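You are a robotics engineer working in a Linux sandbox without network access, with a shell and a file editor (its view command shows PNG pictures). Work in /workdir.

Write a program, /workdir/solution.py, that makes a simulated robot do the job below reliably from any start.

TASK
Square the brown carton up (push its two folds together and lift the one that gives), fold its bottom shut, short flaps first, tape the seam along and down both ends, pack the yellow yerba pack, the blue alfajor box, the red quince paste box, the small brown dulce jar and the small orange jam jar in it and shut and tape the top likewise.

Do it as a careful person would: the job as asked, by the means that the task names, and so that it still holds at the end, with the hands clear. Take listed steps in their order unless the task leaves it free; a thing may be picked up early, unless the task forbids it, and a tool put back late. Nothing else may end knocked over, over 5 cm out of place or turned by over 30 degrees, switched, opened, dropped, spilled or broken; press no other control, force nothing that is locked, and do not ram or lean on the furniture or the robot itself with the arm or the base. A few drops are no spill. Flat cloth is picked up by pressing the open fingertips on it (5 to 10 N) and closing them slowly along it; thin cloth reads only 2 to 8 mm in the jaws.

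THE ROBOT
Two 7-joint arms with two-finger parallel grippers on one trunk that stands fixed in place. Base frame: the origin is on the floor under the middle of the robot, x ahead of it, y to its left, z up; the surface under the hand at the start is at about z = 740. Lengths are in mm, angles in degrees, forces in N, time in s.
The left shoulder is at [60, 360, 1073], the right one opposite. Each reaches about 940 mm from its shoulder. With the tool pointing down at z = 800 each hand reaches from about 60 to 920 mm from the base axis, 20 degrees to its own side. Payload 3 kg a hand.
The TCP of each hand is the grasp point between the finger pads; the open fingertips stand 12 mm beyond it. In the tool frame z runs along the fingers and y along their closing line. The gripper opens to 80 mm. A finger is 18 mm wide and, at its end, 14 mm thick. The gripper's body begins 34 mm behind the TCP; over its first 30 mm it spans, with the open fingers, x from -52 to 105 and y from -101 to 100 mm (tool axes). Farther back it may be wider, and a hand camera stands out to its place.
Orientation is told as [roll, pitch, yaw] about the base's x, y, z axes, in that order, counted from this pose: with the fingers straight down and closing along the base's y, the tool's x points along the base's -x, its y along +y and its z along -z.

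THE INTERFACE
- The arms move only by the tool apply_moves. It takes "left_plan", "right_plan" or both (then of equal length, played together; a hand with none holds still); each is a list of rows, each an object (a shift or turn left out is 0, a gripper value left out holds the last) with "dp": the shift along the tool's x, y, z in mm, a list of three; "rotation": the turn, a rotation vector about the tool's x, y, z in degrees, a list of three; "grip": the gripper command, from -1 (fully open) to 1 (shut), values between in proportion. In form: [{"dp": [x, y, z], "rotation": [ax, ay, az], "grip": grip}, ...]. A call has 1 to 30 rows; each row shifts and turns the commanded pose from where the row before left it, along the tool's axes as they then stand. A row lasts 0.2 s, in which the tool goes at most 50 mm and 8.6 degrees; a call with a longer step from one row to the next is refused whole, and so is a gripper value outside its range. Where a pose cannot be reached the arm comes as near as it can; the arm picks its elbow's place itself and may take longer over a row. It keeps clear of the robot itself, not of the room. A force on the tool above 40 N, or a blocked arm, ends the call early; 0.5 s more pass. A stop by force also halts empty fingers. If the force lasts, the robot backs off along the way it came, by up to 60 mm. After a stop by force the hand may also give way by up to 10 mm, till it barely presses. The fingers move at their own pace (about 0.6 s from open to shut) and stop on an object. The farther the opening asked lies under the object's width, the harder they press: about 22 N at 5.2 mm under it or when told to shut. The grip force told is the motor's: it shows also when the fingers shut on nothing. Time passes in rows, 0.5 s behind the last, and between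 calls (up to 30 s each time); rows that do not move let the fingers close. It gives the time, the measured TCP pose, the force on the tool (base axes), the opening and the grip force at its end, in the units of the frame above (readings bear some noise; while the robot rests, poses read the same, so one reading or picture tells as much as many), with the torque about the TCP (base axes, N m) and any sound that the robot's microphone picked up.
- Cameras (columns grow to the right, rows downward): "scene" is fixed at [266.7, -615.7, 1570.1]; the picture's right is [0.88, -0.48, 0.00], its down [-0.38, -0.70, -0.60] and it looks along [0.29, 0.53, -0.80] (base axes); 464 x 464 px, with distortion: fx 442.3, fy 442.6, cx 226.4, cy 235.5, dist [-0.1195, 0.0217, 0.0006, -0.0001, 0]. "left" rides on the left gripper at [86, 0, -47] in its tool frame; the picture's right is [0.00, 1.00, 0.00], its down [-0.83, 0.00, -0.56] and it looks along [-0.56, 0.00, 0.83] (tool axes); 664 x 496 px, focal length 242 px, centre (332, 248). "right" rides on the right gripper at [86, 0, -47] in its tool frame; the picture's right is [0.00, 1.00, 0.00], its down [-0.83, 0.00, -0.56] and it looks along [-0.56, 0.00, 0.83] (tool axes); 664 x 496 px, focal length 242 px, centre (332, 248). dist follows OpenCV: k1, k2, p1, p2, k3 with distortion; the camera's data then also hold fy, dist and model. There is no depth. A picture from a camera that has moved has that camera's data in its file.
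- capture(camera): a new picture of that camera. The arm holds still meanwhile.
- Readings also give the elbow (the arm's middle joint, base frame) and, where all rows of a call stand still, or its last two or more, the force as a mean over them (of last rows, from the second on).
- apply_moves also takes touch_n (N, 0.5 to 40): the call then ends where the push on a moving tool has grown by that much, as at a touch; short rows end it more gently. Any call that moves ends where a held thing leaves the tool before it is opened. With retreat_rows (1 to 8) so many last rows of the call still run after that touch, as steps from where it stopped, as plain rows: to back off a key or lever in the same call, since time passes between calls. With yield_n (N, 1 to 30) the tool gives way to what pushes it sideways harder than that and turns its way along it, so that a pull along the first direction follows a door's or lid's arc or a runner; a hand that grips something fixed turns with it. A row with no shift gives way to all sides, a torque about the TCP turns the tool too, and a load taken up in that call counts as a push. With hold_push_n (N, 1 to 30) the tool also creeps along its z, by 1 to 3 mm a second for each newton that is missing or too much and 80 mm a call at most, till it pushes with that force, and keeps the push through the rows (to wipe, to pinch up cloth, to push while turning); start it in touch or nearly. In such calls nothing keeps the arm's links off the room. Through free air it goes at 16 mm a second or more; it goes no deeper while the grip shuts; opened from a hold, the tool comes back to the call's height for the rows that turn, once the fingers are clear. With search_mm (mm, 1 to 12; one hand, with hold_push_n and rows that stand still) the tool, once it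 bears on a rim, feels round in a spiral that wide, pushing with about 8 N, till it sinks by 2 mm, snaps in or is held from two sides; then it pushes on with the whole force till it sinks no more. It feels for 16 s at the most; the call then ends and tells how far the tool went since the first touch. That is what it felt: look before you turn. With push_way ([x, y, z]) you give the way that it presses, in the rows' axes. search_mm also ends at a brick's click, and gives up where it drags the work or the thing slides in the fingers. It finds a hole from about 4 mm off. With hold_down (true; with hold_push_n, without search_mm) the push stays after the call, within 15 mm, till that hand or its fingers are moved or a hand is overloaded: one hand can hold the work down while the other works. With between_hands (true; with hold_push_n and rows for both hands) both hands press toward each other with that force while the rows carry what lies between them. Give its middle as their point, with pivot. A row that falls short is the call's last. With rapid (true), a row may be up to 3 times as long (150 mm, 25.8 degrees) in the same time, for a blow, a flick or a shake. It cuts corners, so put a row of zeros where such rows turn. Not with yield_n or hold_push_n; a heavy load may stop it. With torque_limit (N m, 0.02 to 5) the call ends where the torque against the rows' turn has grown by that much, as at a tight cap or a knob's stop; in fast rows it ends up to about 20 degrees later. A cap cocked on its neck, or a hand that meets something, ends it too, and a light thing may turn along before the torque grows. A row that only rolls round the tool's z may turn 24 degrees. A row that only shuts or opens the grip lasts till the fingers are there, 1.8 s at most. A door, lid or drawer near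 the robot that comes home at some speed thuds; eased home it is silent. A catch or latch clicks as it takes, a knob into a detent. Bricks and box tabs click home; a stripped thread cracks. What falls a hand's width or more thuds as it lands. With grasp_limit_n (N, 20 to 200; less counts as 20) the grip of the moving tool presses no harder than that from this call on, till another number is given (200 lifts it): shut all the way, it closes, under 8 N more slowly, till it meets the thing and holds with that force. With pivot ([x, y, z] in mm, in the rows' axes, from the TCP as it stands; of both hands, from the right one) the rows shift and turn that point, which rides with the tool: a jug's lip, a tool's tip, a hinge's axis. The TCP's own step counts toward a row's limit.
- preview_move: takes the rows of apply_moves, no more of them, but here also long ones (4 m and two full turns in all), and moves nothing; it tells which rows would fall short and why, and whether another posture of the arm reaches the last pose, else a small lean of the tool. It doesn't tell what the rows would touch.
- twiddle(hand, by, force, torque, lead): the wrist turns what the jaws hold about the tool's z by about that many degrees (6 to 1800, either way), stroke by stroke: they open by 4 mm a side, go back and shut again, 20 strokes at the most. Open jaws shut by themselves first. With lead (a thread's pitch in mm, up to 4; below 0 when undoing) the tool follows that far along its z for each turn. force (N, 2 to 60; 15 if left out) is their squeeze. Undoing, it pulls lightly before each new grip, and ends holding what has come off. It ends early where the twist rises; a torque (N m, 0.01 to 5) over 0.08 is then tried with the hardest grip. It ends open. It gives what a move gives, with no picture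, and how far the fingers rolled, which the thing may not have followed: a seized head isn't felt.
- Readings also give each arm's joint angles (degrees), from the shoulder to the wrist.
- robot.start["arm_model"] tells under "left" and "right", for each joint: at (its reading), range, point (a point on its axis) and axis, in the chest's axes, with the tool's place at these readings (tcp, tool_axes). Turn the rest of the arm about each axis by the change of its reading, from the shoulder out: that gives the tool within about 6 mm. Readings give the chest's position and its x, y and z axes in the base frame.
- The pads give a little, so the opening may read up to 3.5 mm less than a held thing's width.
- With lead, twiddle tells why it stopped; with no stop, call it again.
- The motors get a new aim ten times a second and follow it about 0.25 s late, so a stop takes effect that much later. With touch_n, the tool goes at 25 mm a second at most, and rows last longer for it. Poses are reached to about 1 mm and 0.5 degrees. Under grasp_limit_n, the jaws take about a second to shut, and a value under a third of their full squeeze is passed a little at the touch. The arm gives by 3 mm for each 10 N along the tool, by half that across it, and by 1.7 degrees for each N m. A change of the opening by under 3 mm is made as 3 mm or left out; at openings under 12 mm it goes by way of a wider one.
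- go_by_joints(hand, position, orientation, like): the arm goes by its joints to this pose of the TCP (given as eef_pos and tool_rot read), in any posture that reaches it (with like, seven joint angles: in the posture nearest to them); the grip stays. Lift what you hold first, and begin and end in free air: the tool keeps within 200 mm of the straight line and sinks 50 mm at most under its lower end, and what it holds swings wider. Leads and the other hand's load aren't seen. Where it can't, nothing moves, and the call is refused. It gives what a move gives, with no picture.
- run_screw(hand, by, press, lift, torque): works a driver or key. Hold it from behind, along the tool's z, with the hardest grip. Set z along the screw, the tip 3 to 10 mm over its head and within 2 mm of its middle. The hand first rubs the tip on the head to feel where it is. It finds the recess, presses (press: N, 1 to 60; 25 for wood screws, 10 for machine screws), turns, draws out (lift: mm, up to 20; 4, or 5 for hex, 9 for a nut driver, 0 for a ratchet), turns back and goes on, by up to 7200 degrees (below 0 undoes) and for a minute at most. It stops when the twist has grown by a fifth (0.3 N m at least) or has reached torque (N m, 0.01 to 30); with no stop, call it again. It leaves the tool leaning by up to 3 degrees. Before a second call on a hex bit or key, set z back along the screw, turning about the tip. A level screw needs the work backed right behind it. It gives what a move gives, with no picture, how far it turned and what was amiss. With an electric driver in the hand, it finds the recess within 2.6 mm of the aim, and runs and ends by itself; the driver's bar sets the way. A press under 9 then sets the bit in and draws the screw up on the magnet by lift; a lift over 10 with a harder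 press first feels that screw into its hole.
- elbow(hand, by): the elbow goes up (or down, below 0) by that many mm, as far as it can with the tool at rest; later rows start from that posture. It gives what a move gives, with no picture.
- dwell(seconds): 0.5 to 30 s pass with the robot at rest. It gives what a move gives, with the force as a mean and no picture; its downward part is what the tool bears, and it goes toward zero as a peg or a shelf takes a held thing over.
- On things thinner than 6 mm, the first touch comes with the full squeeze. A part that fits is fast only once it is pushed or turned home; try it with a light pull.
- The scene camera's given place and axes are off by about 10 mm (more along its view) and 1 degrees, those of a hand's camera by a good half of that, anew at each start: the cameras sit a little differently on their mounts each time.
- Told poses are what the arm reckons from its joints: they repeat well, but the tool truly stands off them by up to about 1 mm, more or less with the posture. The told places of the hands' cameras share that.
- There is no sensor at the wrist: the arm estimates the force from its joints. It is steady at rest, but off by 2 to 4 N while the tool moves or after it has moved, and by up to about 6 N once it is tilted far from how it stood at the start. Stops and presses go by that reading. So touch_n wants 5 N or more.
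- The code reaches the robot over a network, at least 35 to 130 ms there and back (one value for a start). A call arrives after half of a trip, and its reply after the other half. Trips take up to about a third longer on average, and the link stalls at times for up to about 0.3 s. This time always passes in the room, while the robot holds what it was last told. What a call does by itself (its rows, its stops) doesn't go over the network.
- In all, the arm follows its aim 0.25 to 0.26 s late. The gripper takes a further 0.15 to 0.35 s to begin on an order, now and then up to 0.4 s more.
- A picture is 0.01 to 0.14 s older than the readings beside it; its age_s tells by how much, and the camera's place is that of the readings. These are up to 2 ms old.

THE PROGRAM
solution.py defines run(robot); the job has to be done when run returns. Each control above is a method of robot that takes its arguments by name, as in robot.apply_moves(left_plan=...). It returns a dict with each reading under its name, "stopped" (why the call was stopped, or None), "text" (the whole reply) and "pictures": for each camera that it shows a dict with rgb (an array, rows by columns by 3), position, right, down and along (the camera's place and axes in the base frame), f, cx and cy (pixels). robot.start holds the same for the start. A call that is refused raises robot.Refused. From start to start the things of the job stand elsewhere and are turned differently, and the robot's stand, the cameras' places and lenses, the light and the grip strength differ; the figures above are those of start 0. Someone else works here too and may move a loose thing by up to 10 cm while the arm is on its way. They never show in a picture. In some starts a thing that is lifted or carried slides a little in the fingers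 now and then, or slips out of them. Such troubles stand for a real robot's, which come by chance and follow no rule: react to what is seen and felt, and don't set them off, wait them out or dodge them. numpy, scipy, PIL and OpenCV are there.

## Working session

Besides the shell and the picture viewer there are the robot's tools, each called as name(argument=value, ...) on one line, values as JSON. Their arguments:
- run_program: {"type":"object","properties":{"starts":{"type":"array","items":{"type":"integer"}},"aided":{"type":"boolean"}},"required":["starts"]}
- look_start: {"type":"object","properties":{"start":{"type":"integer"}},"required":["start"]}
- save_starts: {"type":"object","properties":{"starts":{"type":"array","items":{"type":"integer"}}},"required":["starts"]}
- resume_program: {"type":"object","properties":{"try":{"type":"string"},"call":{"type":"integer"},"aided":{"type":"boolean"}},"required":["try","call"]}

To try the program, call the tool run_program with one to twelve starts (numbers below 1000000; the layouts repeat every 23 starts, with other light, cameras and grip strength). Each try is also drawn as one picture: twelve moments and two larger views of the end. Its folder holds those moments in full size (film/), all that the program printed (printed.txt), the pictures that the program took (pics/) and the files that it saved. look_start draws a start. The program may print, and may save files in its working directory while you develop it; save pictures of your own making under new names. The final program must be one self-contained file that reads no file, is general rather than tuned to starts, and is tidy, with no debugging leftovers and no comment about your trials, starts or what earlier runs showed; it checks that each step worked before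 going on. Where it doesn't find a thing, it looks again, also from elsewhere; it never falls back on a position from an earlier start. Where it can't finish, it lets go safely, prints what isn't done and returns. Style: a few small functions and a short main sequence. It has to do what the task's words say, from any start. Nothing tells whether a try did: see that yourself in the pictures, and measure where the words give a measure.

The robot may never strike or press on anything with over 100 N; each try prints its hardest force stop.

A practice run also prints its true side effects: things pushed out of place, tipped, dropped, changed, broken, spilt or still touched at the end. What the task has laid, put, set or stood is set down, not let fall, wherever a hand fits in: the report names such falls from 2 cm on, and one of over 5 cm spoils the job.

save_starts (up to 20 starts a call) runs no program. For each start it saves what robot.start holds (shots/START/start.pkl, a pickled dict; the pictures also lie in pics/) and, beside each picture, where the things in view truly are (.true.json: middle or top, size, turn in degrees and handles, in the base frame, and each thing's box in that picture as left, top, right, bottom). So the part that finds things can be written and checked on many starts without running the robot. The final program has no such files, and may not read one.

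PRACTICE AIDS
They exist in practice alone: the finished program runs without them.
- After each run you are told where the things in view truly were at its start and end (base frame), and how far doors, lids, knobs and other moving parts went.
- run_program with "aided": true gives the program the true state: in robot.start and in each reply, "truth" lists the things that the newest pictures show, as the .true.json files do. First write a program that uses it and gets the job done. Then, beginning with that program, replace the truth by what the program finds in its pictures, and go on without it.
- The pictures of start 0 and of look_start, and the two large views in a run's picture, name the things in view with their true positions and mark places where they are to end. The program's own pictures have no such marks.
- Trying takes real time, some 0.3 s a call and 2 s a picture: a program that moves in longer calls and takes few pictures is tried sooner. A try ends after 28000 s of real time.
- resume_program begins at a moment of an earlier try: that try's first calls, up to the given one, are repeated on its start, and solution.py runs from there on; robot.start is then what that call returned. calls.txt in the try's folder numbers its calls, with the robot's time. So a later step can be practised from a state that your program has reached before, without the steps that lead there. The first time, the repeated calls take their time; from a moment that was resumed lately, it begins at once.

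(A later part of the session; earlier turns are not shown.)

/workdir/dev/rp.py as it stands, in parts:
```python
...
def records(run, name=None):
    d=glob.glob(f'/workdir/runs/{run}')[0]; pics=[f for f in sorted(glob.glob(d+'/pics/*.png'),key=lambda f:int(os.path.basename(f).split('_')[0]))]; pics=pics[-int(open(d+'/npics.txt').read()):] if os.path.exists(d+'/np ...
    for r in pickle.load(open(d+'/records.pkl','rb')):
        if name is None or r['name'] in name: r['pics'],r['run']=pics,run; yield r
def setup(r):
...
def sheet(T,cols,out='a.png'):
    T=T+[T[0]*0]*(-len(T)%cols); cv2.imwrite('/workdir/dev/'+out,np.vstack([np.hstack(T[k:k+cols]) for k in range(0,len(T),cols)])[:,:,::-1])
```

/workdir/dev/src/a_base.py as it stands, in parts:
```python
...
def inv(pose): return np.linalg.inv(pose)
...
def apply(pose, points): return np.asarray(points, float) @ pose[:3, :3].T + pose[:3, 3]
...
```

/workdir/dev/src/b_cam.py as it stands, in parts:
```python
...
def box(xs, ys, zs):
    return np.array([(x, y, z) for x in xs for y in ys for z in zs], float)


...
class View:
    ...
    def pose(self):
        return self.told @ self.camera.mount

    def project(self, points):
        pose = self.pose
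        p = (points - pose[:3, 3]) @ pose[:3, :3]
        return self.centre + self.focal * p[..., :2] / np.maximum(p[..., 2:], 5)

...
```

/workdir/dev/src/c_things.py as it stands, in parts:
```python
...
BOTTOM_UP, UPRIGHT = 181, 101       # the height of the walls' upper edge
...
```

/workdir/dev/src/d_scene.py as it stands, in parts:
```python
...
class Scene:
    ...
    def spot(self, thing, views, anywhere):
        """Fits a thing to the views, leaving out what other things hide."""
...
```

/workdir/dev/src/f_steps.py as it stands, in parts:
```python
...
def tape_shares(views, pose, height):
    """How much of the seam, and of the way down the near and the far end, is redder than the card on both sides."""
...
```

```bash
cd /workdir/dev; cat src/x_dev.py; cat b.sh; cat ed.py; cat rp.py; cat v3.py; ls; ls ../runs | tail -30
```

```text
import json, pickle, base64, time, traceback
np.set_printoptions(suppress=True, precision=1, linewidth=200)
TRUE = {'carton': 'brown carton', 'leaflet': 'carton leaflet', 'tape gun': 'red tape gun', 'tray': 'green parts tray', 'yerba pack': 'yellow yerba pack', 'alfajor box': 'blue alfajor box',
        'quince box': 'red quince paste box', 'dulce jar': 'small brown dulce jar', 'jam jar': 'small orange jam jar'}
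LOG = open('log.txt', 'w')
def log(*a): print(*a, file=LOG, flush=True)
class Spy:
    def __init__(self, robot, n):
        self.r, self.start, self.Refused, self.n, self.T, self.seen, self.pics = robot, robot.start, robot.Refused, n, {}, {}, {}
        self.note(robot.start); self.fmax = 0
    def note(self, rep):
        self.last = rep; self.grip = rep.get('right_grip_force', getattr(self, 'grip', 0))
        for t in rep.get('truth', []): self.T[t['name']] = t; self.seen[t['name']] = self.n
    def __getattr__(self, name):
        def call(**k):
            self.n += 1
            try: rep = getattr(self.r, name)(**k)
            except self.Refused as e: log('REFUSED', self.n, name, str(e)[:200], {a: np.round(b).tolist() for a, b in k.items() if a in ('position', 'like')}); raise
            self.note(rep)
            if name == 'capture': self.pics[self.n] = dict(self.T)
            else:
                f = [np.round(rep[h + '_wrist_force']).astype(int).tolist() for h in HANDS]; self.fmax = max(self.fmax, *norm(np.array(f)))
                heard = [l for l in rep['text'].splitlines() if l.startswith('heard')]
                log(' ', self.n, name[:5], *[str(np.round(rep[h + '_joint angles']).astype(int).tolist()).replace(' ', '') for h in HANDS if h + '_plan' in k and name == 'apply_moves'], ''.join(h[0] for h in HANDS if h + '_plan' in k) or k.get('hand', ''), *[str(x).replace(' ', '') for x in f], rep['left_opening'], rep['right_opening'], (rep['stopped'] or '')[:150], *heard)
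            return rep
        return call
def flaps(T):
    return ' '.join(n.split()[3][0].upper() + n.split()[2][0] + f"{t['now']:.0f}" for n, t in sorted(T.items(), key=lambda i: i[0].split()[::-1]) if n.startswith('brown carton') and n.endswith('flap') and 'now' in t) + \
        ''.join(f" w{t['now']:.0f}" for n, t in T.items() if n == 'brown carton left wall' and 'now' in t)
_spot, _find = Scene.spot, Scene.find
def spot(self, thing, views, anywhere):
    RECORDS.append(dict(dump(self, 0), name=thing.name, anywhere=anywhere, truth=dict(self.rig.robot.T), seen=dict(self.rig.robot.seen), views=[v.tag for v in views]))
    r = _spot(self, thing, views, anywhere); self.qs.append(round(float(r[2]), 2)); return r
RECORDS, _look = [], Scene.look
def look(self, hand):
    v = _look(self, hand); v.tag = (len(self.rig.robot.pics), hand, cv2.imencode('.png', v.robot)[1].tobytes()); return v
Scene.look = look
def find(self, thing, views=None, hands=HANDS):
    self.qs = []; spy = self.rig.robot
    try: return _find(self, thing, views, hands)
    finally:
        t = spy.T.get(TRUE[thing.name]); err = ''
        if t and thing.pose is not None:
            d = apply(inv(thing.pose), t['centre'])[:2]; a = wrap(t['yaw'] - heading(thing.pose), 180)
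            if thing.name == 'carton':
                if thing.model is tube_parts: a = wrap(a + 90, 180)
                else:
                    w = [apply(inv(thing.pose), spy.T[n]['centre'])[:2] for n in ('brown carton', 'brown carton back wall', 'brown carton left wall', 'brown carton right wall') if spy.n - spy.seen.get(n, -9) < 2]
                    d = np.mean([p - np.sign(p) * ([0, 81.75] if abs(p[1]) > abs(p[0]) else [121.75, 0]) for p in w], 0) if w else d
            err = f"err {d} {0 if 'jar' in thing.name else a:.1f}" + (f" age{spy.n - spy.seen[t['name']]}" if spy.n - spy.seen[t['name']] > 1 else '')
        log('F', spy.n, thing.name, None if thing.pose is None else np.round([*thing.pose[:2, 3], heading(thing.pose)]), np.round(thing.shape) if len(thing.shape) else '', self.qs, err, flaps(spy.T) if thing.name == 'carton' else '')
Scene.spot, Scene.find = spot, find
_cs = Scene.choose_site
def cs(self, *a):
    s = _cs(self, *a); log('SITE', np.round([*s[:2, 3], heading(s)])); return s
Scene.choose_site = cs
_move = Rig.move
def _loud_move(self, plan, *a, **k):
    try: return _move(self, plan, *a, **k)
    except Trouble: log('TROUBLE', [l[:260] for l in self.reply['text'].splitlines() if 'short' in l or 'stop' in l][:2], self.q['left'].round(), self.q['right'].round(), [np.round(self.gaps(h, self.q[h][None], [])).ravel().tolist() for h in HANDS]); raise
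Rig.move = _loud_move
def dump(scene, k):
    return dict(k=k, n=scene.rig.robot.n, edge=scene.edge, cams={h: (c.mount, c.gain) for h, c in scene.cameras.items()}, things={n: (t.pose if t.on_table or n == 'carton' else None, t.shape) for n, t in scene.things.items()},
                last={n: t.pose for n, t in scene.things.items()}, height=None if scene.carton.model is tube_parts else scene.carton.model(0, 0, 0, 0)[0][:, 2].max(), aim=scene.rig.aim)
def restore(scene, S):
    scene.edge, scene.top = S['edge'], TABLE; scene.rig.aim = S['aim']
    for h, c in scene.cameras.items(): c.mount, c.gain = S['cams'][h]
    for n, t in scene.things.items(): t.pose, t.shape = S['things'][n]; t.on_table = t.pose is not None
    if S['height']: scene.carton.model = standing(int(S['height']))
def logged(f):
    def g(*a):
        r = f(*a); log('V', f.__name__, np.round(np.array(r, float), 2).tolist()); return r
    return g
tape_shares, seen_inside, edge_contrast = logged(tape_shares), logged(seen_inside), logged(edge_contrast)
def in_hand(rig):
    if not IN_HAND: return
    spy = rig.robot; spy.capture(camera='right'); t = spy.T['red tape gun']; G = inv(rig.pose['right'] @ inv(GUN_GRASP))
    log('G', spy.n, apply(G, t['centre']) - [0, 0, 29], apply(G, t['handles'][0]) - [-93, -17, 29], 'grip', spy.grip)
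_follow = Rig.follow
def follow(self, strokes):
    heard = _follow(self, strokes)
    if len(self.load['right']) and any('right' in plan for _, plan in strokes): in_hand(self)
    return heard
Rig.follow = follow
_reach = Scene.reach
def reach(self, *a):
    self.qs = []; _reach(self, *a); log('R', self.qs)
Scene.reach = reach
RESUME, LAST, IN_HAND = None, 99, True
def run(robot):
    S = RESUME and pickle.loads(base64.b64decode(RESUME))
    spy = Spy(robot, S['n'] if S else 0); scene = Scene(Rig(spy)); t0 = time.time()
    if S: restore(scene, S)
    def loud(step):
        def f(*a):
            try: step(*a)
            except Trouble as e: log('RETRY', spy.n, e); raise
        return f
    try:
        for k, (name, step, *details) in enumerate(STEPS):
            if S and k < S['k']: continue
            if k > LAST: break
            pickle.dump(dump(scene, k), open(f'state{k}.pkl', 'wb')); log('STEP', k, name, spy.n); spy.fmax = 0
            require(succeeds(scene, name, loud(step), *details), 'gave up')
            log('DONE', k, f'fmax {spy.fmax:.0f}')
        print('all done', spy.n, round(time.time() - t0))
    except Exception as e:
        log('FAILED', '' if isinstance(e, Trouble) else traceback.format_exc()[-900:]); print('failed at', name, spy.n, repr(e)[:200])
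        for c in ('left', 'right', 'scene'): spy.capture(camera=c)
    open('npics.txt', 'w').write(str(len(spy.pics)))
    pickle.dump(RECORDS, open('records.pkl', 'wb'))
_ts = taping_strokes
def taping_strokes(height, press=0, longer=0):
    if longer or press: log('L', press, round(longer, 1))
    return _ts(height, press, longer)
#!/bin/bash
# b.sh [run step [last]] : dev build, optionally resuming
cd /workdir/dev/src; cat a_base.py b_cam.py c_things.py d_scene.py e_plans.py f_steps.py x_dev.py > /workdir/solution.py
if [ -n "$1" ] && [ "$1" != "-" ]; then f=$(ls -d /workdir/runs/$1*)/state$2.pkl; echo "RESUME = '$(base64 -w0 $f)'" >> /workdir/solution.py; python3 -c "import pickle;print('$(basename $(dirname $f))','call',pickle.load(open('$f','rb'))['n'])"; fi
if [ -n "$3" ]; then echo "LAST = $3" >> /workdir/solution.py; fi
python3 -c "compile(open('/workdir/solution.py').read(),'s','exec')"
def sub(p, old, new):
    s=open(p).read(); assert s.count(old)==1,(p,old,s.count(old)); open(p,'w').write(s.replace(old,new))
def between(p, a, b, new):
    s=open(p).read(); i=s.index(a); j=s.index(b,i); open(p,'w').write(s[:i]+new+s[j:])
A,B,C,D,E,F,X=('/workdir/dev/src/'+n+'.py' for n in ('a_base','b_cam','c_things','d_scene','e_plans','f_steps','x_dev'))
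import sys,json,glob,time,pickle,numpy as np,cv2,os
SRC='/workdir/dev/src/'
for f in ('a_base','b_cam','c_things','d_scene','e_plans','f_steps'): exec(compile(open(SRC+f+'.py').read(),f,'exec'))
np.set_printoptions(suppress=True,precision=1,linewidth=200)
from cam import load
TRUE = {'carton': 'brown carton', 'leaflet': 'carton leaflet', 'tape gun': 'red tape gun', 'tray': 'green parts tray', 'yerba pack': 'yellow yerba pack', 'alfajor box': 'blue alfajor box',
        'quince box': 'red quince paste box', 'dulce jar': 'small brown dulce jar', 'jam jar': 'small orange jam jar'}
def records(run, name=None):
    d=glob.glob(f'/workdir/runs/{run}')[0]; pics=[f for f in sorted(glob.glob(d+'/pics/*.png'),key=lambda f:int(os.path.basename(f).split('_')[0]))]; pics=pics[-int(open(d+'/npics.txt').read()):] if os.path.exists(d+'/npics.txt') else pics[3:]
    for r in pickle.load(open(d+'/records.pkl','rb')):
        if name is None or r['name'] in name: r['pics'],r['run']=pics,run; yield r
def setup(r):
    sc=Scene(None); sc.edge=r['edge']
    for h,c in sc.cameras.items(): c.mount,c.gain=r['cams'][h]
    for n,t in sc.things.items(): t.pose,t.shape=r['things'][n]; t.on_table=t.pose is not None; t.pose=r.get('last',{}).get(n,t.pose)
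    if r['height']: sc.carton.model=standing(int(r['height']))
    V=[]
    for k,h,m in r['views']:
        f=r['pics'][k-1]; assert h in f,(f,h); v=View(sc.cameras[h],load(f)); v.robot=v.hidden=cv2.imdecode(np.frombuffer(m,np.uint8),0); v.file=f; V.append(v)
    return sc,V
def true_pose(r,near):
    T,n=r['truth'],r['n']; fresh=lambda k:k in T and n-r['seen'][k]<=2
    if r['name']=='carton' and r['height']:
        W={k:np.array(T[x]['centre'][:2]) for k,x in (('f','brown carton'),('b','brown carton back wall'),('l','brown carton left wall'),('r','brown carton right wall')) if fresh(x)}
        L={k:apply(inv(near),[*p,0])[:2] for k,p in W.items()}; N={k:np.sign(p)*([0,81.75] if k in 'fb' else [121.75,0]) for k,p in L.items()}
        if len(W)<3: return None
        x=least_squares(lambda x:np.concatenate([apply(place(x[0],x[1],0,x[2]),[*N[k],0])[:2]-L[k] for k in W]),[0,0,0.]).x
        return near@place(x[0],x[1],0,x[2])
    t=T.get(TRUE[r['name']])
    if t is None: return None
    yaw=heading(near) if 'jar' in r['name'] else heading(near)+wrap(t['yaw']+90*(r['name']=='carton')-heading(near),180)
    return place(*t['centre'][:2],TABLE,yaw)
def error(r,pose):
    P=true_pose(r,pose)
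    return None if P is None else np.array([*(inv(pose)@P)[:2,3],heading(inv(pose)@P)])
def overlay(v,colour,parts,zoom=2,size=520):
    im=cv2.resize(v.rgb,None,fx=zoom,fy=zoom,interpolation=cv2.INTER_CUBIC); i,j,share,n,e=outline(v,v.likeness(colour),parts,4); C=np.vstack(parts); uv=v.project(C[i]+(C[j]-C[i])*share); d=e-dot(uv,n)
    for p,dd in zip(uv,d): cv2.circle(im,(zoom*(p+.5)).astype(int).tolist(),1,(255,0,0) if np.isnan(dd) else (0,255,0) if abs(dd)<1 else (255,255,0) if dd>0 else (0,255,255),-1)
    a=v.project(C); c=(zoom*(a.min(0)+a.max(0))/2).astype(int); im=np.pad(im,((size,size),(size,size),(0,0))); c=np.clip(c,0,[zoom*664,zoom*496])
    return im[c[1]+size//2:c[1]+size//2+size,c[0]+size//2:c[0]+size//2+size]
def sheet(T,cols,out='a.png'):
    T=T+[T[0]*0]*(-len(T)%cols); cv2.imwrite('/workdir/dev/'+out,np.vstack([np.hstack(T[k:k+cols]) for k in range(0,len(T),cols)])[:,:,::-1])
from rp import *
T=[]
for run,ns in (('078_start22',(515,)),('078_start1',())):
    R=[r for r in records(run,['dulce jar']) if len(r['views'])==1 and not r['anywhere']]
    for r in R[:2] if run.endswith('22') else R[2:4]:
        sc,V=setup(r); th=sc.things['dulce jar']; pose,_,q=sc.spot(th,V,False); v=V[0]; print(run,r['n'],q,v.file[-14:])
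        P=true_pose(r,th.pose); parts=[apply(P,p) for p in th.model()]
        T.append(overlay(v,'white',parts,2,360)); rgb=v.rgb; v.rgb=np.dstack([(255*v.likeness('white')).astype(np.uint8)]*3); T.append(overlay(v,'white',parts,2,360))
sheet(T,4)
a.png
addlay.py
aik.py
aik0.py
b.png
b.sh
bak068
bak074
c1.py
c2.py
c3.py
c4.py
c5.py
cam.py
clamp0.py
e1.py
e10.py
e11.py
e12.py
e13.py
e14.py
e15.py
e16.py
e17.py
e18.py
e19.py
e2.py
e3.py
e4.py
e5.py
e6.py
e7.py
e8.py
e9.py
ed.py
exp1.py
exp2.py
exp3.py
flap0.py
g1.py
g2.py
g3.py
g4.py
g5.py
g6.py
g7.py
g8.py
gun0.py
k1.py
k10.py
k11.py
k12.py
k2.py
k3.py
k4.py
k5.py
k6.py
k7.py
k8.py
k9.py
kin.py
lay.py
layouts.json
lg.sh
lib0.py
m0.png
m1.png
m1.txt
m2.txt
mk.sh
mk2.sh
mklay.py
mock.py
mont.py
mounts034.pkl
p0.py
p1.py
p2.py
p3.py
p4.py
p5.py
p6.py
p7.py
p8.py
q1.py
q2.py
q3.py
q4.py
q5.py
q6.py
q7.py
q8.py
q9.py
rp.py
s1.py
sites
sites.py
src
t.py
tape0.py
tr.py
v.py
v1.py
v2.py
v3.py
v4.py
v5.py
variant.txt
076_start20
076_start21
076_start22
076_start3
076_start9
077_start21
078_start1
078_start10
078_start14
078_start16
078_start17
078_start18
078_start21
078_start22
078_start3
078_start4
078_start5
078_start6
079_start11
079_start21
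079_start22
079_start23
079_start24
079_start25
079_start35
079_start36
079_start40
079_start41
079_start7
079_start8
```

```bash
cd /workdir/runs; grep -v '^  ' 079_start24/log.txt | tail -60; ls 079_start24 079_start24/pics | head -80
```

```text
SITE [ 637. -195.   88.]
R [0.9]
F 183 carton [ 637. -195.   88.] [-0.  1. -0.  0.] [0.88] err [-0.2  1. ] 0.2 Bb0 Bf0 Bl0 Br-0 Tb-0 Tf0 Tl0 Tr-0 w90
DONE 2 fmax 14
STEP 3 fold the short bottom flaps 183
R [0.86]
F 208 carton [ 636. -195.   87.] [-0.  0. 91. 95.] [0.9] err [0.3 0.8] -0.5 Bb0 Bf0 Bl84 Br86 Tb-0 Tf1 Tl0 Tr-0 w89
V edge_contrast 1.61
V edge_contrast 1.2
DONE 3 fmax 6
STEP 4 slide it round 208
SITE [ 611. -164.   15.]
R [0.85]
F 225 carton [ 611. -164.   15.] [ 0. -1. 81. 84.] [0.78] err [-1.9 -0.1] 0.2 Bb0 Bf-0 Bl84 Br86 Tb0 Tf0 Tl0 Tr-0 w88
DONE 4 fmax 3
STEP 5 fold the long bottom flaps 225
R [0.66]
F 241 carton [ 609. -166.   14.] [42. 42. 91. 91.] [0.87] err [-0.8 -0.6] -0.5 Bb43 Bf42 Bl87 Br87 Tb1 Tf1 Tl0 Tr-0 w89
DONE 5 fmax 9
STEP 6 tape the bottom 241
F 246 tape gun [ 687. -588.   11.]  [0.98] err [-0.7  0.6] -0.1 
R [0.68]
G 265 [-1.6  1.1 -0.1] [-1.5 -1.3 -1. ] grip 40.9
G 267 [-0.6 -0.1 -0.6] [-1.6 -0.4 -1.1] grip 41.0
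L 0 -1.2
G 281 [-1.3  0.3 -1.3] [-1.7  0.6 -2. ] grip 41.1
F 300 carton [ 608. -165.   15.] [87. 87. 85. 85.] [0.83] err [-0.3  0.1] 0.1 Bb90 Bf90 Bl90 Br90 Tb1 Tf1 Tl0 Tr-0 w90
V tape_shares [1.0, 1.0, 0.57]
RETRY 300 the tape does not run along the seam and down both ends
F 313 carton [ 608. -165.   15.] [87. 87. 85. 84.] [0.84] err [-0.1 -0.2] 0.3 Bb90 Bf90 Bl90 Br90 Tb1 Tf1 Tl0 Tr-0 w90
F 318 tape gun [ 686. -589.   12.]  [0.96] err [-0.4  0.3] -0.6 
R [0.64]
G 336 [-1.4  1.8 -0.5] [-1.3 -0.8 -1.3] grip 40.9
G 338 [-0.2  0.2  0.4] [-1.2 -0.  -1. ] grip 41.1
L 0 -1.2
G 352 [-0.6 -1.  -0.2] [-1.7  1.3 -1.5] grip 41.1
F 371 carton [ 610. -165.   15.] [ 87.  87.  62. 804.] [0.82] err [-0.8 -0.4] 0.1 Bb90 Bf90 Bl90 Br90 Tb1 Tf0 Tl0 Tr-0 w90
V tape_shares [1.0, 1.0, 0.21]
RETRY 371 the tape does not run along the seam and down both ends
F 384 carton [ 610. -165.   15.] [ 87.  87.  60. 804.] [0.82] err [-0.6 -0.5] 0.3 Bb90 Bf90 Bl90 Br90 Tb1 Tf0 Tl0 Tr-0 w90
F 389 tape gun [ 686. -590.   12.]  [0.97] err [-0.5  0.5] 0.0 
R [0.64]
G 407 [-0.9  1.4  0.5] [-1.8 -0.8 -1.3] grip 40.9
G 409 [-0.5  0.1 -0.3] [-1.5 -0.2 -0.8] grip 41.3
L 0 -1.3
G 423 [-0.9 -0.3  0.3] [-1.8  0.3 -1.5] grip 41.0
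F 442 carton [ 612. -164.   15.] [87. 87. 83. 84.] [0.84] err [-0.8 -0.4] 0.1 Bb90 Bf90 Bl90 Br90 Tb1 Tf0 Tl0 Tr-0 w90
V tape_shares [1.0, 1.0, 0.29]
RETRY 442 the tape does not run along the seam and down both ends
F 455 carton [ 612. -164.   15.] [87. 87. 85. 84.] [0.83] err [-0.7 -0.6] 0.1 Bb90 Bf90 Bl90 Br90 Tb1 Tf0 Tl0 Tr-0 w90
F 460 tape gun [ 684. -592.   12.]  [0.97] err [-0.8 -0.2] -0.3 
R [0.64]
G 478 [-1.5  1.4 -0.7] [-1.4 -1.4 -1.6] grip 41.1
G 480 [-0.8  0.5 -0.7] [-1.8 -0.  -1.3] grip 41.0
L 0 -1.8
G 494 [-1.8  0.1 -0.2] [-2.2 -0.1 -1.3] grip 41.1
F 513 carton [ 614. -163.   15.] [87. 87. 79. 84.] [0.81] err [-0.7 -0.5] -0.1 Bb90 Bf90 Bl90 Br90 Tb1 Tf0 Tl0 Tr-0 w90
V tape_shares [1.0, 1.0, 0.36]
RETRY 513 the tape does not run along the seam and down both ends
FAILED 
079_start24:
calls.txt
film
film.png
log.txt
npics.txt
pics
printed.txt
records.pkl
solution.py
state0.pkl
state1.pkl
state2.pkl
state3.pkl
state4.pkl
state5.pkl
state6.pkl

079_start24/pics:
000_left.json
000_left.png
000_right.json
000_right.png
000_scene.json
000_scene.png
007_left.json
007_left.png
008_right.json
008_right.png
018_left.json
018_left.png
019_right.json
019_right.png
029_left.json
029_left.png
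030_right.json
030_right.png
041_left.json
041_left.png
042_right.json
042_right.png
051_left.json
051_left.png
052_right.json
052_right.png
058_left.json
058_left.png
059_right.json
059_right.png
070_left.json
070_left.png
071_right.json
071_right.png
080_left.json
080_left.png
081_right.json
081_right.png
095_left.json
095_left.png
096_right.json
096_right.png
105_left.json
105_left.png
106_right.json
106_right.png
120_left.json
120_left.png
121_right.json
121_right.png
129_left.json
129_left.png
130_right.json
130_right.png
144_left.json
144_left.png
145_right.json
145_right.png
153_left.json
153_left.png
154_right.json
```

```bash
cd /workdir/runs; grep -h 'V tape_shares' 07[6-9]_*/log.txt | awk '{print $3,$4,$5}' | sort | uniq -c | sort -k1,1nr | head -50; grep -c 'V tape_shares' 07[89]_*/log.txt
```

```text
     54 [1.0, 1.0, 1.0]
      8 [0.08, 0.0, 0.0]
      5 [0.05, 0.0, 0.0]
      4 [0.09, 0.0, 0.0]
      3 [0.04, 0.0, 0.0]
      3 [0.06, 0.0, 0.0]
      3 [0.12, 0.0, 0.0]
      1 [0.0, 0.0, 0.0]
      1 [0.03, 0.0, 0.0]
      1 [0.1, 0.0, 0.0]
      1 [1.0, 1.0, 0.21]
      1 [1.0, 1.0, 0.29]
      1 [1.0, 1.0, 0.36]
      1 [1.0, 1.0, 0.57]
      1 [1.0, 1.0, 0.64]
078_start1/log.txt:3
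078_start10/log.txt:3
078_start14/log.txt:3
078_start16/log.txt:3
078_start17/log.txt:2
078_start18/log.txt:2
078_start21/log.txt:3
078_start22/log.txt:2
078_start3/log.txt:3
078_start4/log.txt:3
078_start5/log.txt:3
078_start6/log.txt:3
079_start11/log.txt:3
079_start21/log.txt:3
079_start22/log.txt:3
079_start23/log.txt:4
079_start24/log.txt:4
079_start25/log.txt:3
079_start35/log.txt:3
079_start36/log.txt:3
079_start40/log.txt:2
079_start41/log.txt:3
079_start7/log.txt:0
079_start8/log.txt:3
```

```bash
cd /workdir/dev; cat > v6.py <<'EOF'
from rp import *
T=[]
for run,ns,h in (('079_start24',(300,513),BOTTOM_UP),):
    for r in records(run,['carton']):
        if r['n'] in ns and not r['anywhere']:
            sc,V=setup(r); pose,shape,q=sc.spot(sc.carton,V,False)
            print(r['n'],tape_shares(V,pose,h),[apply(inv(pose),v.pose[:3,3]) for v in V])
            for v in V:
                im=cv2.resize(v.rgb,None,fx=3,fy=3,interpolation=cv2.INTER_CUBIC)
                for x in (-124,124):
                    for p in v.project(apply(pose,box([x],(-44,0,44),range(h-30,h-3,4)))): cv2.circle(im,(3*(p+.5)).astype(int).tolist(),1,(0,255,255),-1)
                c=(3*v.project(apply(pose,[0,0,h-30]))).astype(int); im=np.pad(im,((400,400),(400,400),(0,0)))
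                T.append(im[c[1]+400-280:c[1]+400+280,c[0]+400-330:c[0]+400+330])
sheet(T,2)
EOF
python3 v6.py
```

```text
300 [np.float64(1.0), np.float64(1.0), np.float64(0.5714285714285714)] [array([181.7, 264.3, 340.6]), array([-185.4, -269.3,  341.1])]
513 [np.float64(1.0), np.float64(1.0), np.float64(0.35714285714285715)] [array([179.9, 264.1, 340.2]), array([-188.7, -268. ,  341.4])]
```

View /workdir/dev/a.png

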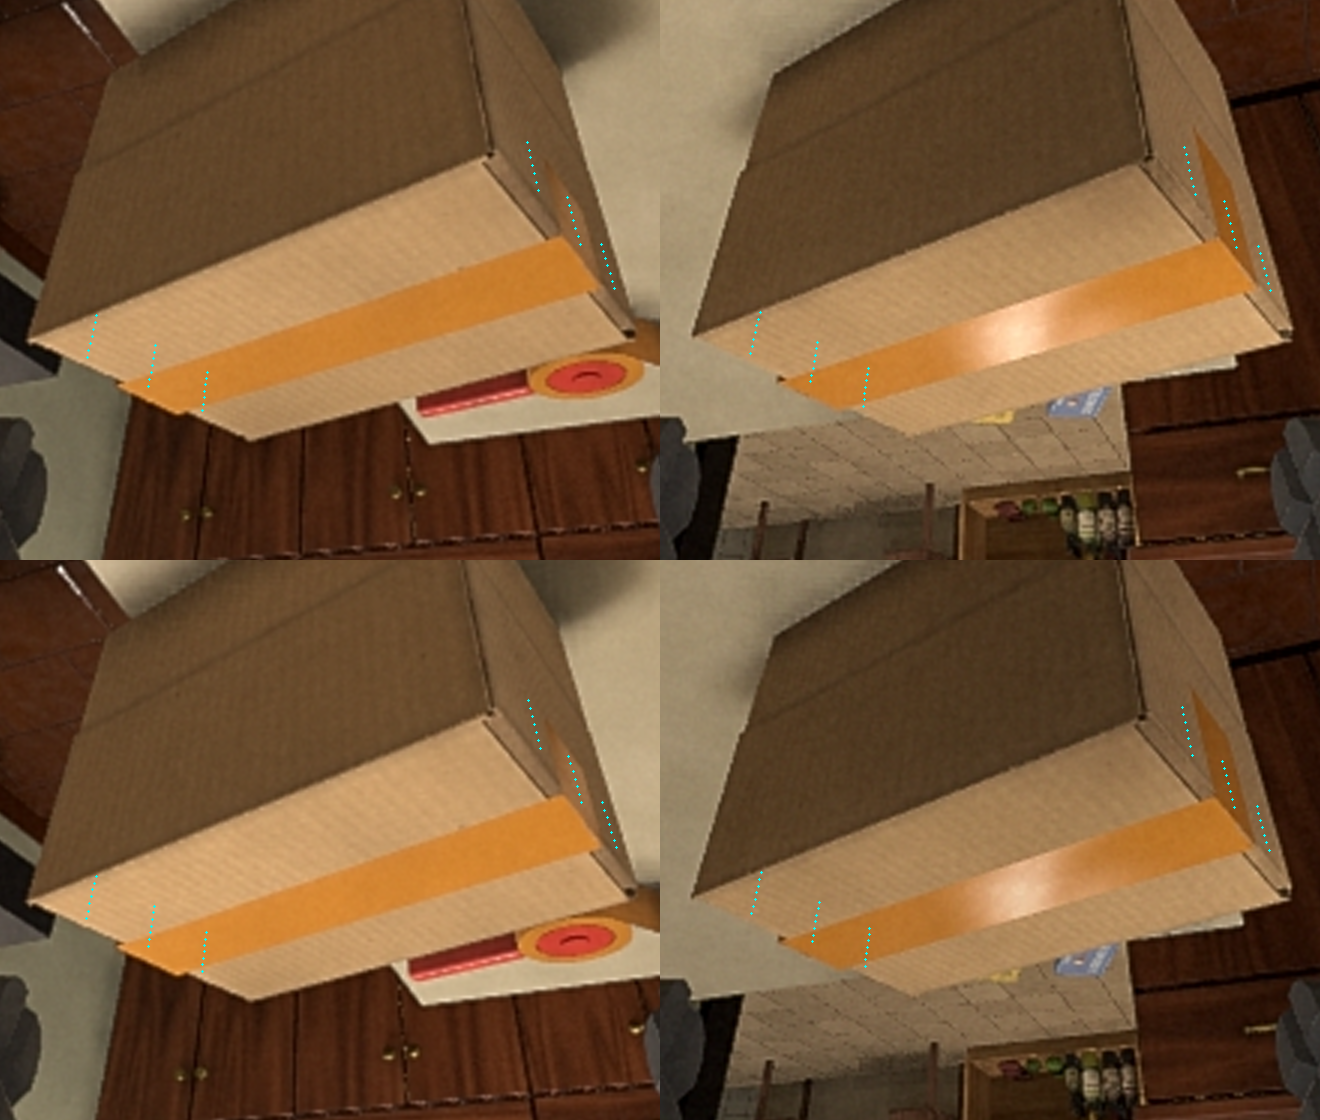

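```bash
cd /workdir/runs; awk '/STEP 3 /,/STEP 6 /' 079_start7/log.txt | head -90 | cut -c1-230
```

```text
STEP 3 fold the short bottom flaps 291
  292 apply [29,22,2,88,13,63,-64] [-6,-7,-11,124,16,63,-94] lr [0,1,1] [0,1,-1] 79.9 79.9 
  293 go_by left [1,0,0] [0,1,0] 79.9 79.9 
  294 go_by left [1,1,0] [0,0,0] 79.9 79.9 
  295 go_by left [0,0,0] [0,1,0] 79.9 79.9 
  296 go_by left [0,1,-1] [0,0,0] 79.9 79.9 
  297 go_by right [-1,0,-2] [0,0,0] 79.9 79.9 
  298 go_by right [1,0,1] [0,0,1] 79.9 79.9 
  299 go_by right [2,1,0] [-1,-1,0] 79.9 79.9 
  300 go_by right [1,0,-1] [0,0,0] 79.9 79.9 
  301 apply [17,30,15,83,25,60,-172] [-101,34,92,120,-5,60,-176] lr [1,0,-1] [0,0,1] 79.9 79.9 
R [0.52]
  304 apply [16,37,16,89,26,48,-178] [-91,38,77,126,-10,48,-178] lr [-1,0,1] [-1,1,1] 79.9 79.9 
  305 apply [27,47,11,81,19,45,-169] [-73,38,64,129,-17,35,-170] lr [0,-7,1] [1,5,2] 79.9 79.9 
  306 apply [31,46,6,79,12,49,-163] [-69,32,61,129,-21,37,-165] lr [1,-5,0] [1,5,-1] 79.9 79.9 
  307 apply [20,33,16,81,23,57,-169] [-97,34,91,123,-6,55,-173] lr [0,1,-1] [0,0,0] 79.9 79.9 
  308 apply [20,33,16,81,23,57,-169] [-97,35,91,123,-6,55,-173] lr [0,1,-1] [0,0,0] 79.9 79.9 
  309 go_by left [0,1,-2] [0,0,0] 79.9 79.9 
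  310 go_by left [-2,-1,-1] [-1,0,1] 79.9 79.9 
  311 go_by left [0,-1,0] [-1,0,1] 79.9 79.9 
  312 go_by right [2,0,0] [0,0,-1] 79.9 79.9 
  313 go_by right [2,0,2] [-1,0,1] 79.9 79.9 
  314 go_by right [2,1,0] [0,-1,2] 79.9 79.9 
  315 go_by right [2,0,1] [-1,1,0] 79.9 79.9 
  316 go_by right [1,0,1] [0,0,0] 79.9 79.9 
  317 apply [23,46,9,49,9,83,-82] [-7,-7,-10,124,15,63,-94] lr [1,0,1] [0,1,0] 79.9 79.9 
F 319 carton [ 639. -252.   80.] [  0.  -0.  97. 155.] [0.79] err [-2.3 -0.7] 0.2 Bb0 Bf0 Bl82 Br87 Tb-0 Tf1 Tl-0 Tr-0 w89
V edge_contrast 1.15
V edge_contrast 0.66
DONE 3 fmax 7
STEP 4 slide it round 319
SITE [ 577. -196.   24.]
  320 apply [23,46,9,49,9,83,-82] l [1,0,1] [0,1,0] 44.9 79.9 
  321 go_by left [3,0,1] [-1,1,1] 44.9 79.9 
  322 apply [48,53,4,40,-3,87,-49] l [2,1,1] [-1,1,1] 44.9 79.9 
R [0.77]
  325 apply [48,51,5,54,-4,75,-49] l [2,0,1] [-1,1,1] 44.9 79.9 
  326 apply [48,51,5,54,-4,75,-49] l [2,0,0] [-1,1,1] 3.4 79.9 
  327 apply [33,29,14,92,-8,60,-106] l [0,-2,0] [0,0,1] 3.4 79.9 
  328 apply [33,29,14,92,-8,60,-106] l [0,-2,0] [0,0,1] 30.3 79.9 
  329 apply [32,25,16,87,-7,68,-107] l [1,0,0] [0,0,1] 30.3 79.9 
  330 apply [32,25,16,87,-7,68,-107] [-7,-7,-10,124,15,63,-94] lr [1,0,1] [0,0,1] 79.9 79.9 
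  331 go_by left [0,0,1] [-1,0,1] 79.9 79.9 
  332 go_by right [0,-1,0] [0,1,-1] 79.9 79.9 
  333 apply [23,23,4,84,14,71,-88] [-5,-20,-6,138,15,61,-88] lr [0,-1,0] [0,1,-1] 79.9 79.9 
F 335 carton [ 572. -195.   24.] [-0. -0. 87. 90.] [0.82] err [-0.7 -2.9] -0.4 Bb0 Bf-0 Bl82 Br87 Tb-0 Tf1 Tl-0 Tr-0 w88
DONE 4 fmax 3
STEP 5 fold the long bottom flaps 335
  336 apply [23,23,4,84,14,71,-88] [-5,-20,-6,138,15,61,-88] lr [0,-1,0] [0,1,-1] 50.0 50.0 
  337 go_by left [2,0,-1] [0,0,-1] 50.0 50.0 
  338 go_by left [3,0,-2] [0,1,0] 50.0 50.0 
  339 go_by right [2,0,1] [0,0,1] 50.0 50.0 
  340 go_by right [2,-1,2] [0,0,1] 50.0 50.0 
  341 apply [30,5,13,122,23,27,-41] [1,12,-5,104,28,81,-127] lr [2,-1,2] [0,0,1] 50.0 50.0 
R [0.62]
  344 apply [24,14,20,126,26,15,-46] [1,17,-4,110,30,71,-132] lr [0,0,1] [-1,-1,0] 50.0 50.0 
  345 apply [30,22,16,114,18,18,-38] [4,13,-2,115,30,67,-129] lr [-3,8,1] [4,-7,3] 50.0 50.0 stopped in row 13 (left hand): the force on the tool passed its limit at 51 N (the readings are from after the stop); the commanded pose 
TROUBLE ['stops so far: 1, the hardest at 51 N', 'stopped in row 13 (left hand): the force on the tool passed its limit at 51 N (the readings are from after the stop); the commanded pose is now the measured one'] [ 30.  22.  16. 1
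RETRY 345 stopped in row 13 (left hand): the force on the tool passed its limit at 51 N (the readings are from after the stop); the commanded pose is now the measured one
  346 dwell  [-1,6,3] [3,-6,3] 50.0 50.0 
  347 apply [30,22,16,114,18,18,-38] l [-1,6,3] [3,-6,3] 50.0 50.0 
  348 apply [29,19,17,116,18,19,-38] l [1,2,-1] [2,-4,2] 50.0 50.0 
  349 apply [4,13,-2,115,30,66,-129] r [0,3,-1] [2,-4,2] 50.0 50.0 
  350 apply [3,12,-3,114,30,69,-128] r [0,2,-2] [2,0,1] 50.0 50.0 
  351 apply [29,15,16,114,17,24,-36] l [2,1,-1] [1,1,1] 50.0 50.0 
  352 apply [3,9,-3,112,28,74,-126] r [2,1,-1] [0,-1,1] 50.0 50.0 
  353 apply [29,15,16,114,17,24,-36] [3,9,-3,112,28,74,-126] lr [2,1,-1] [0,-1,1] 79.9 79.9 
  354 go_by left [0,2,0] [0,-1,1] 79.9 79.9 
  355 go_by left [3,-1,0] [0,-1,1] 79.9 79.9 
  356 go_by right [0,1,1] [0,0,0] 79.9 79.9 
  357 apply [23,22,4,86,14,71,-88] [-14,-21,2,139,18,61,-91] lr [0,0,1] [-1,0,0] 79.9 79.9 
F 359 carton [ 571. -192.   25.] [ 8.  8. 87. 92.] [0.84] err [-0.3 -2.3] -1.0 Bb8 Bf8 Bl82 Br87 Tb1 Tf2 Tl-0 Tr-0 w89
  360 apply [23,22,4,86,14,71,-88] [-14,-21,2,139,18,61,-91] lr [0,0,1] [0,0,-1] 50.0 50.0 
  361 go_by left [4,1,0] [0,0,0] 50.0 50.0 
  362 go_by left [1,0,2] [0,0,0] 50.0 50.0 
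  363 go_by right [0,-2,1] [1,-1,1] 50.0 50.0 
  364 go_by right [3,-1,1] [0,-2,1] 50.0 50.0 
  365 apply [32,4,12,123,22,27,-40] [1,12,-4,104,27,81,-127] lr [3,-1,1] [-1,-1,1] 50.0 50.0 
R [0.62]
  368 apply [31,13,14,126,29,15,-47] [1,17,-3,110,29,71,-132] lr [1,0,1] [0,0,3] 50.0 50.0 
  369 apply [35,21,11,115,21,18,-40] [3,13,-1,115,29,67,-128] lr [-1,6,2] [3,-7,4] 50.0 50.0 stopped in row 13 (left hand): the force on the tool passed its limit at 48 N (the readings are from after the stop); the commanded pose 
TROUBLE ['stops so far: 2, the hardest at 51 N', 'stopped in row 13 (left hand): the force on the tool passed its limit at 48 N (the readings are from after the stop); the commanded pose is now the measured one'] [ 35.  21.  11. 1
RETRY 369 stopped in row 13 (left hand): the force on the tool passed its limit at 48 N (the readings are from after the stop); the commanded pose is now the measured one
  370 dwell  [-2,7,3] [3,-6,4] 50.0 50.0 
  371 apply [35,21,11,115,21,17,-40] l [-2,7,3] [3,-6,4] 50.0 50.0 
  372 apply [34,18,11,117,22,19,-40] l [1,2,1] [2,-4,2] 50.0 50.0 
  373 apply [3,13,-1,115,30,66,-128] r [0,1,1] [2,-4,2] 50.0 50.0 
  374 apply [3,12,-2,114,29,69,-128] r [1,0,0] [0,0,1] 50.0 50.0 
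  375 apply [34,14,10,115,19,24,-37] l [2,0,-2] [0,0,0] 50.0 50.0 
  376 apply [2,9,-2,111,28,73,-125] r [2,0,-1] [0,0,2] 50.0 50.0 
```

```bash
cd /workdir/runs; for d in 07[5689]_*; do echo -n "$d: "; awk '/STEP 3 /,/DONE 3 /' $d/log.txt | grep '^F' | tail -1 | awk '{for(i=1;i<=NF;i++) if ($i ~ /^B[lr]/) printf "%s ", $i}'; awk '/STEP 5 /,/DONE 5 /' $d/log.txt | grep '^F' | tail -1 | awk '{for(i=1;i<=NF;i++) if ($i ~ /^B[bflr]/) printf "%s ", $i}'; grep 'DONE 5 ' $d/log.txt | tr '\n' ' '; echo; done
```

```text
075_start1: 
075_start16: 
075_start18: 
075_start19: 
075_start20: 
075_start4: 
076_start10: Bl84 Br86 Bb43 Bf42 Bl87 Br87 DONE 5 fmax 9 
076_start14: Bl84 Br86 Bb42 Bf43 Bl87 Br87 DONE 5 fmax 10 
076_start15: Bl86 Br86 Bb43 Bf43 Bl88 Br88 DONE 5 fmax 9 
076_start16: Bl84 Br86 Bb43 Bf43 Bl87 Br87 DONE 5 fmax 9 
076_start17: Bl84 Br86 Bb43 Bf44 Bl87 Br87 DONE 5 fmax 9 
076_start18: 
076_start19: Bl86 Br85 Bb42 Bf43 Bl87 Br87 DONE 5 fmax 9 
076_start20: Bl86 Br86 Bb43 Bf44 Bl87 Br87 DONE 5 fmax 10 
076_start21: Bl85 Br85 Bb43 Bf43 Bl87 Br87 DONE 5 fmax 9 
076_start22: Bl86 Br84 Bb43 Bf43 Bl87 Br87 DONE 5 fmax 9 
076_start3: Bl85 Br85 Bb43 Bf43 Bl88 Br88 DONE 5 fmax 11 
076_start9: Bl86 Br87 Bb44 Bf44 Bl87 Br87 DONE 5 fmax 9 
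078_start1: Bl84 Br85 Bb42 Bf43 Bl87 Br87 DONE 5 fmax 8 
078_start10: Bl85 Br86 Bb43 Bf43 Bl87 Br87 DONE 5 fmax 9 
078_start14: Bl84 Br85 Bb43 Bf43 Bl87 Br87 DONE 5 fmax 10 
078_start16: Bl84 Br86 Bb43 Bf43 Bl87 Br87 DONE 5 fmax 9 
078_start17: Bl85 Br85 Bb43 Bf44 Bl87 Br87 DONE 5 fmax 9 
078_start18: Bl86 Br86 Bb43 Bf43 Bl88 Br88 DONE 5 fmax 10 
078_start21: Bl85 Br85 Bb43 Bf43 Bl87 Br87 DONE 5 fmax 8 
078_start22: Bl86 Br84 Bb42 Bf43 Bl87 Br87 DONE 5 fmax 7 
078_start3: Bl86 Br84 Bb43 Bf43 Bl87 Br87 DONE 5 fmax 11 
078_start4: Bl85 Br86 Bb43 Bf43 Bl88 Br88 DONE 5 fmax 10 
078_start5: Bl86 Br85 Bb43 Bf43 Bl87 Br87 DONE 5 fmax 9 
078_start6: Bl85 Br86 Bb43 Bf44 Bl87 Br87 DONE 5 fmax 10 
079_start11: Bl86 Br87 Bb42 Bf43 Bl88 Br88 DONE 5 fmax 10 
079_start21: Bl86 Br84 Bb43 Bf43 Bl87 Br87 DONE 5 fmax 9 
079_start22: Bl86 Br84 Bb43 Bf43 Bl87 Br87 DONE 5 fmax 9 
079_start23: Bl85 Br86 Bb42 Bf43 Bl87 Br87 DONE 5 fmax 9 
079_start24: Bl84 Br86 Bb43 Bf42 Bl87 Br87 DONE 5 fmax 9 
079_start25: Bl85 Br86 Bb43 Bf43 Bl87 Br87 DONE 5 fmax 9 
079_start35: Bl86 Br86 Bb44 Bf44 Bl88 Br88 DONE 5 fmax 8 
079_start36: Bl86 Br86 Bb42 Bf43 Bl87 Br87 DONE 5 fmax 10 
079_start40: Bl85 Br86 Bb43 Bf44 Bl88 Br88 DONE 5 fmax 9 
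079_start41: Bl85 Br86 Bb43 Bf43 Bl88 Br87 DONE 5 fmax 9 
079_start7: Bl82 Br87 
079_start8: Bl85 Br86 Bb43 Bf43 Bl87 Br87 DONE 5 fmax 9 awk: fatal: cannot open file `075_start1/log.txt' for reading: No such file or directory
awk: fatal: cannot open file `075_start1/log.txt' for reading: No such file or directory
grep: 075_start1/log.txt: No such file or directory
awk: fatal: cannot open file `075_start16/log.txt' for reading: No such file or directory
awk: fatal: cannot open file `075_start16/log.txt' for reading: No such file or directory
grep: 075_start16/log.txt: No such file or directory
awk: fatal: cannot open file `075_start18/log.txt' for reading: No such file or directory
awk: fatal: cannot open file `075_start18/log.txt' for reading: No such file or directory
grep: 075_start18/log.txt: No such file or directory
awk: fatal: cannot open file `075_start19/log.txt' for reading: No such file or directory
awk: fatal: cannot open file `075_start19/log.txt' for reading: No such file or directory
grep: 075_start19/log.txt: No such file or directory
awk: fatal: cannot open file `075_start20/log.txt' for reading: No such file or directory
awk: fatal: cannot open file `075_start20/log.txt' for reading: No such file or directory
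grep: 075_start20/log.txt: No such file or directory
awk: fatal: cannot open file `075_start4/log.txt' for reading: No such file or directory
awk: fatal: cannot open file `075_start4/log.txt' for reading: No such file or directory
grep: 075_start4/log.txt: No such file or directory
```

```bash
cd /workdir/runs; awk '/STEP 6 /,/STEP 7 /' 079_start23/log.txt | cut -c1-200 | head -75; grep -A3 'STEP 4 ' 079_start23/log.txt | head -3; grep 'F .* tape gun' 079_start23/log.txt | head -2
```

```text
STEP 6 tape the bottom 179
  180 apply [0,-28,-3,150,16,55,-82] r [1,-2,1] [-3,-1,0] 79.9 55.1 
  181 go_by right [0,-2,0] [0,-2,-1] 79.9 55.1 
  182 go_by right [1,-2,-1] [-3,0,1] 79.9 55.1 
  183 apply [-66,-1,42,149,1,32,-13] r [1,-1,-1] [-3,-1,2] 79.9 55.1 
F 184 tape gun [ 507. -537.  -12.]  [0.9] err [0.3 0.4] -0.7 
  185 apply [-32,26,1,153,-18,-18,-1] r [1,-2,0] [-1,-1,3] 79.9 55.1 
  186 apply [-32,26,1,153,-18,-18,-1] r [1,-3,0] [-2,0,1] 79.9 21.8 
  187 apply [-73,11,43,150,-16,5,-3] r [1,-1,-1] [-2,-1,-4] 79.9 21.8 
  188 apply [16,12,8,104,15,63,-94] l [1,-2,-1] [-2,-1,-4] 79.9 21.8 
  189 apply [-31,55,57,57,25,108,80] r [1,-1,-1] [-4,0,-5] 79.9 21.8 
  190 go_by left [1,-1,0] [-3,-1,-6] 79.9 21.8 
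  191 go_by left [0,-1,0] [-3,-1,-5] 79.9 21.8 
  192 go_by left [0,-2,1] [-3,-1,-5] 79.9 21.8 
  193 go_by left [1,-1,-1] [-3,-1,-5] 79.9 21.8 
  194 go_by left [2,-2,0] [-3,-1,-4] 79.9 21.8 
  195 go_by left [2,-1,0] [-3,0,-4] 79.9 21.8 
  196 apply [47,25,8,92,-3,63,89] l [1,-2,0] [-2,0,-4] 79.9 21.8 
R [0.67]
  199 apply [47,26,7,94,-4,60,89] l [0,-1,1] [-3,0,-4] 79.9 21.8 
  200 apply [47,30,7,97,-4,53,90] l [0,-2,16] [-3,-1,-4] 78.1 21.8 
  201 apply [-19,59,55,67,25,87,76] r [1,0,14] [-5,-1,-4] 78.1 21.8 
  202 apply [-26,52,59,77,27,85,74] r [0,-3,14] [2,2,-6] 78.1 22.9  heard: rip, rip
G 203 [-1.9  2.4 -0.8] [-1.4 -3.2 -1.8] grip 21.4
  204 apply [-28,49,60,78,29,87,76] r [2,-2,14] [-3,0,-6] 78.8 21.8 
G 205 [ 0.5  0.1 -0.6] [-0.5  0.4 -1.2] grip 21.0
  206 apply [-28,50,59,79,29,86,76] r [1,-2,2] [-3,-1,-4] 79.9 21.8 stopped in row 10 (right hand): the force on the tool changed by as much as was asked; the commanded pose now lies on the row's line
L 0 -0.0
  207 apply [47,30,7,96,-4,53,90] l [-1,-1,14] [-2,-1,-5] 79.5 21.8 
  208 apply [-41,39,63,97,34,85,69] r [0,-1,13] [-2,1,4] 79.5 21.8  heard: rip, rip
  209 apply [42,-8,7,134,1,54,82] l [2,-2,0] [-2,0,4] 79.9 21.8 
  210 apply [-126,44,114,155,34,77,9] r [0,-1,2] [-1,0,4] 79.9 22.6  heard: rip, rip, rip
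  211 apply [-131,48,111,159,30,77,2] r [0,-1,0] [-4,0,1] 79.9 22.6  heard: rip
  212 apply [39,32,3,90,-2,58,76] l [1,0,0] [-4,0,1] 79.9 22.6 
  213 apply [39,34,2,90,-2,56,76] l [0,0,12] [-3,-1,0] 79.9 22.6 
  214 apply [-137,50,104,164,23,79,-10] r [1,-1,12] [-2,0,-4] 79.9 21.8 
  215 apply [-125,46,95,162,24,74,-15] r [1,-1,12] [-8,-2,-4] 79.9 25.2  heard: rip
  216 apply [-122,41,107,156,32,75,7] r [0,-1,13] [-4,-1,-4] 79.9 25.2  heard: snap
  217 apply [-142,53,122,158,28,86,22] r [0,-1,13] [-3,-1,-3] 79.9 24.4 
  218 apply [39,17,3,103,-1,60,76] l [0,-1,0] [-4,0,-3] 79.9 24.4 
G 219 [ 1.8 -4.1  0.9] [ 0.5  6.7 -1.9] grip 21.1
  220 apply [-91,17,57,147,-45,9,18] r [0,0,0] [-2,-1,-4] 79.9 21.8 
RETRY 220 a place is out of reach
  221 dwell  [0,0,0] [-2,-1,-3] 79.9 21.8 
  222 apply [39,17,3,103,-1,60,76] l [0,0,0] [-2,-1,-3] 79.9 21.8 
  223 apply [39,16,3,102,-1,62,76] l [1,0,0] [-2,-1,-3] 79.9 21.8 
  224 apply [39,16,3,102,-1,62,76] l [1,0,0] [-2,-1,-3] 79.9 21.8 
  225 apply [-143,30,117,143,-38,37,13] r [1,-1,-1] [-2,0,-4] 79.9 21.8 
  226 go_by right [0,-1,0] [-2,-1,-4] 79.9 21.8 
  227 go_by right [1,0,0] [-2,-1,-3] 79.9 21.8 
  228 apply [-101,24,65,145,-62,15,30] r [1,0,0] [-2,-1,-3] 79.9 21.8 
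  229 apply [-83,32,42,142,-105,10,68] r [2,-1,2] [-2,0,-4] 79.9 21.8 
  230 apply [-82,37,41,139,-111,12,72] r [1,-2,1] [-2,-1,-2] 79.9 21.8 stopped in row 8 (right hand): the force on the tool changed by as much as was asked; the commanded pose now lies on the row's li
  231 apply [-82,37,41,139,-111,12,72] r [0,-2,1] [-1,0,1] 79.9 31.8 
  232 apply [-82,37,41,139,-111,12,72] r [0,-2,1] [-2,-1,2] 79.9 21.8 
  233 apply [-82,37,41,139,-111,12,72] r [0,-2,1] [-2,0,0] 79.9 57.0 
  234 apply [-98,22,63,145,-56,12,26] r [-1,-2,0] [-3,0,-1] 79.9 57.0 
  235 apply [39,16,3,102,-1,62,76] [-98,21,63,145,-56,12,26] lr [-1,-2,0] [-3,0,0] 79.9 79.9 
  236 go_by left [0,-2,0] [-3,-1,0] 79.9 79.9 
  237 go_by left [1,-1,0] [-3,-1,0] 79.9 79.9 
  238 go_by left [1,0,0] [-3,-1,0] 79.9 79.9 
  239 go_by left [1,-1,0] [-3,-1,0] 79.9 79.9 
  240 go_by left [1,-1,0] [-3,-1,0] 79.9 79.9 
  241 go_by right [0,0,0] [-2,-1,1] 79.9 79.9 
  242 go_by right [1,-2,1] [-2,-2,0] 79.9 79.9 
  243 go_by right [0,-3,1] [-2,-1,1] 79.9 79.9 
  244 go_by right [0,-2,0] [-3,0,1] 79.9 79.9 
  245 apply [14,12,10,105,14,62,-93] [1,-29,-4,151,15,54,-82] lr [1,-2,0] [-3,0,0] 79.9 79.9 
F 247 carton [ 533. -134.   34.] [88. 90. 83. 84.] [0.82] err [-0.3 -0.2] 0.3 Bb90 Bf90 Bl90 Br90 Tb0 Tf1 Tl0 Tr-0 w89
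  248 apply [1,-29,-4,151,15,54,-82] r [1,-2,0] [-3,0,1] 79.9 55.1 
  249 go_by right [2,-2,-1] [-3,1,1] 79.9 55.1 
  250 go_by right [0,-2,1] [-1,0,0] 79.9 55.1 
  251 go_by right [-1,0,0] [-3,-1,2] 79.9 55.1 
  252 go_by right [1,-1,0] [-2,-1,1] 79.9 55.1 
  253 apply [63,-50,-91,143,-63,58,31] r [1,-1,0] [-2,0,1] 79.9 55.1 
STEP 4 slide it round 143
SITE [ 537. -132.   34.]
  144 apply [8,13,22,101,11,65,-85] l [1,-1,0] [-2,0,-1] 45.1 79.9 
F 50 tape gun [ 507. -537.  -13.]  [0.97] err [ 0.4 -0. ] -0.4 age4 
F 184 tape gun [ 507. -537.  -12.]  [0.9] err [0.3 0.4] -0.7 
```

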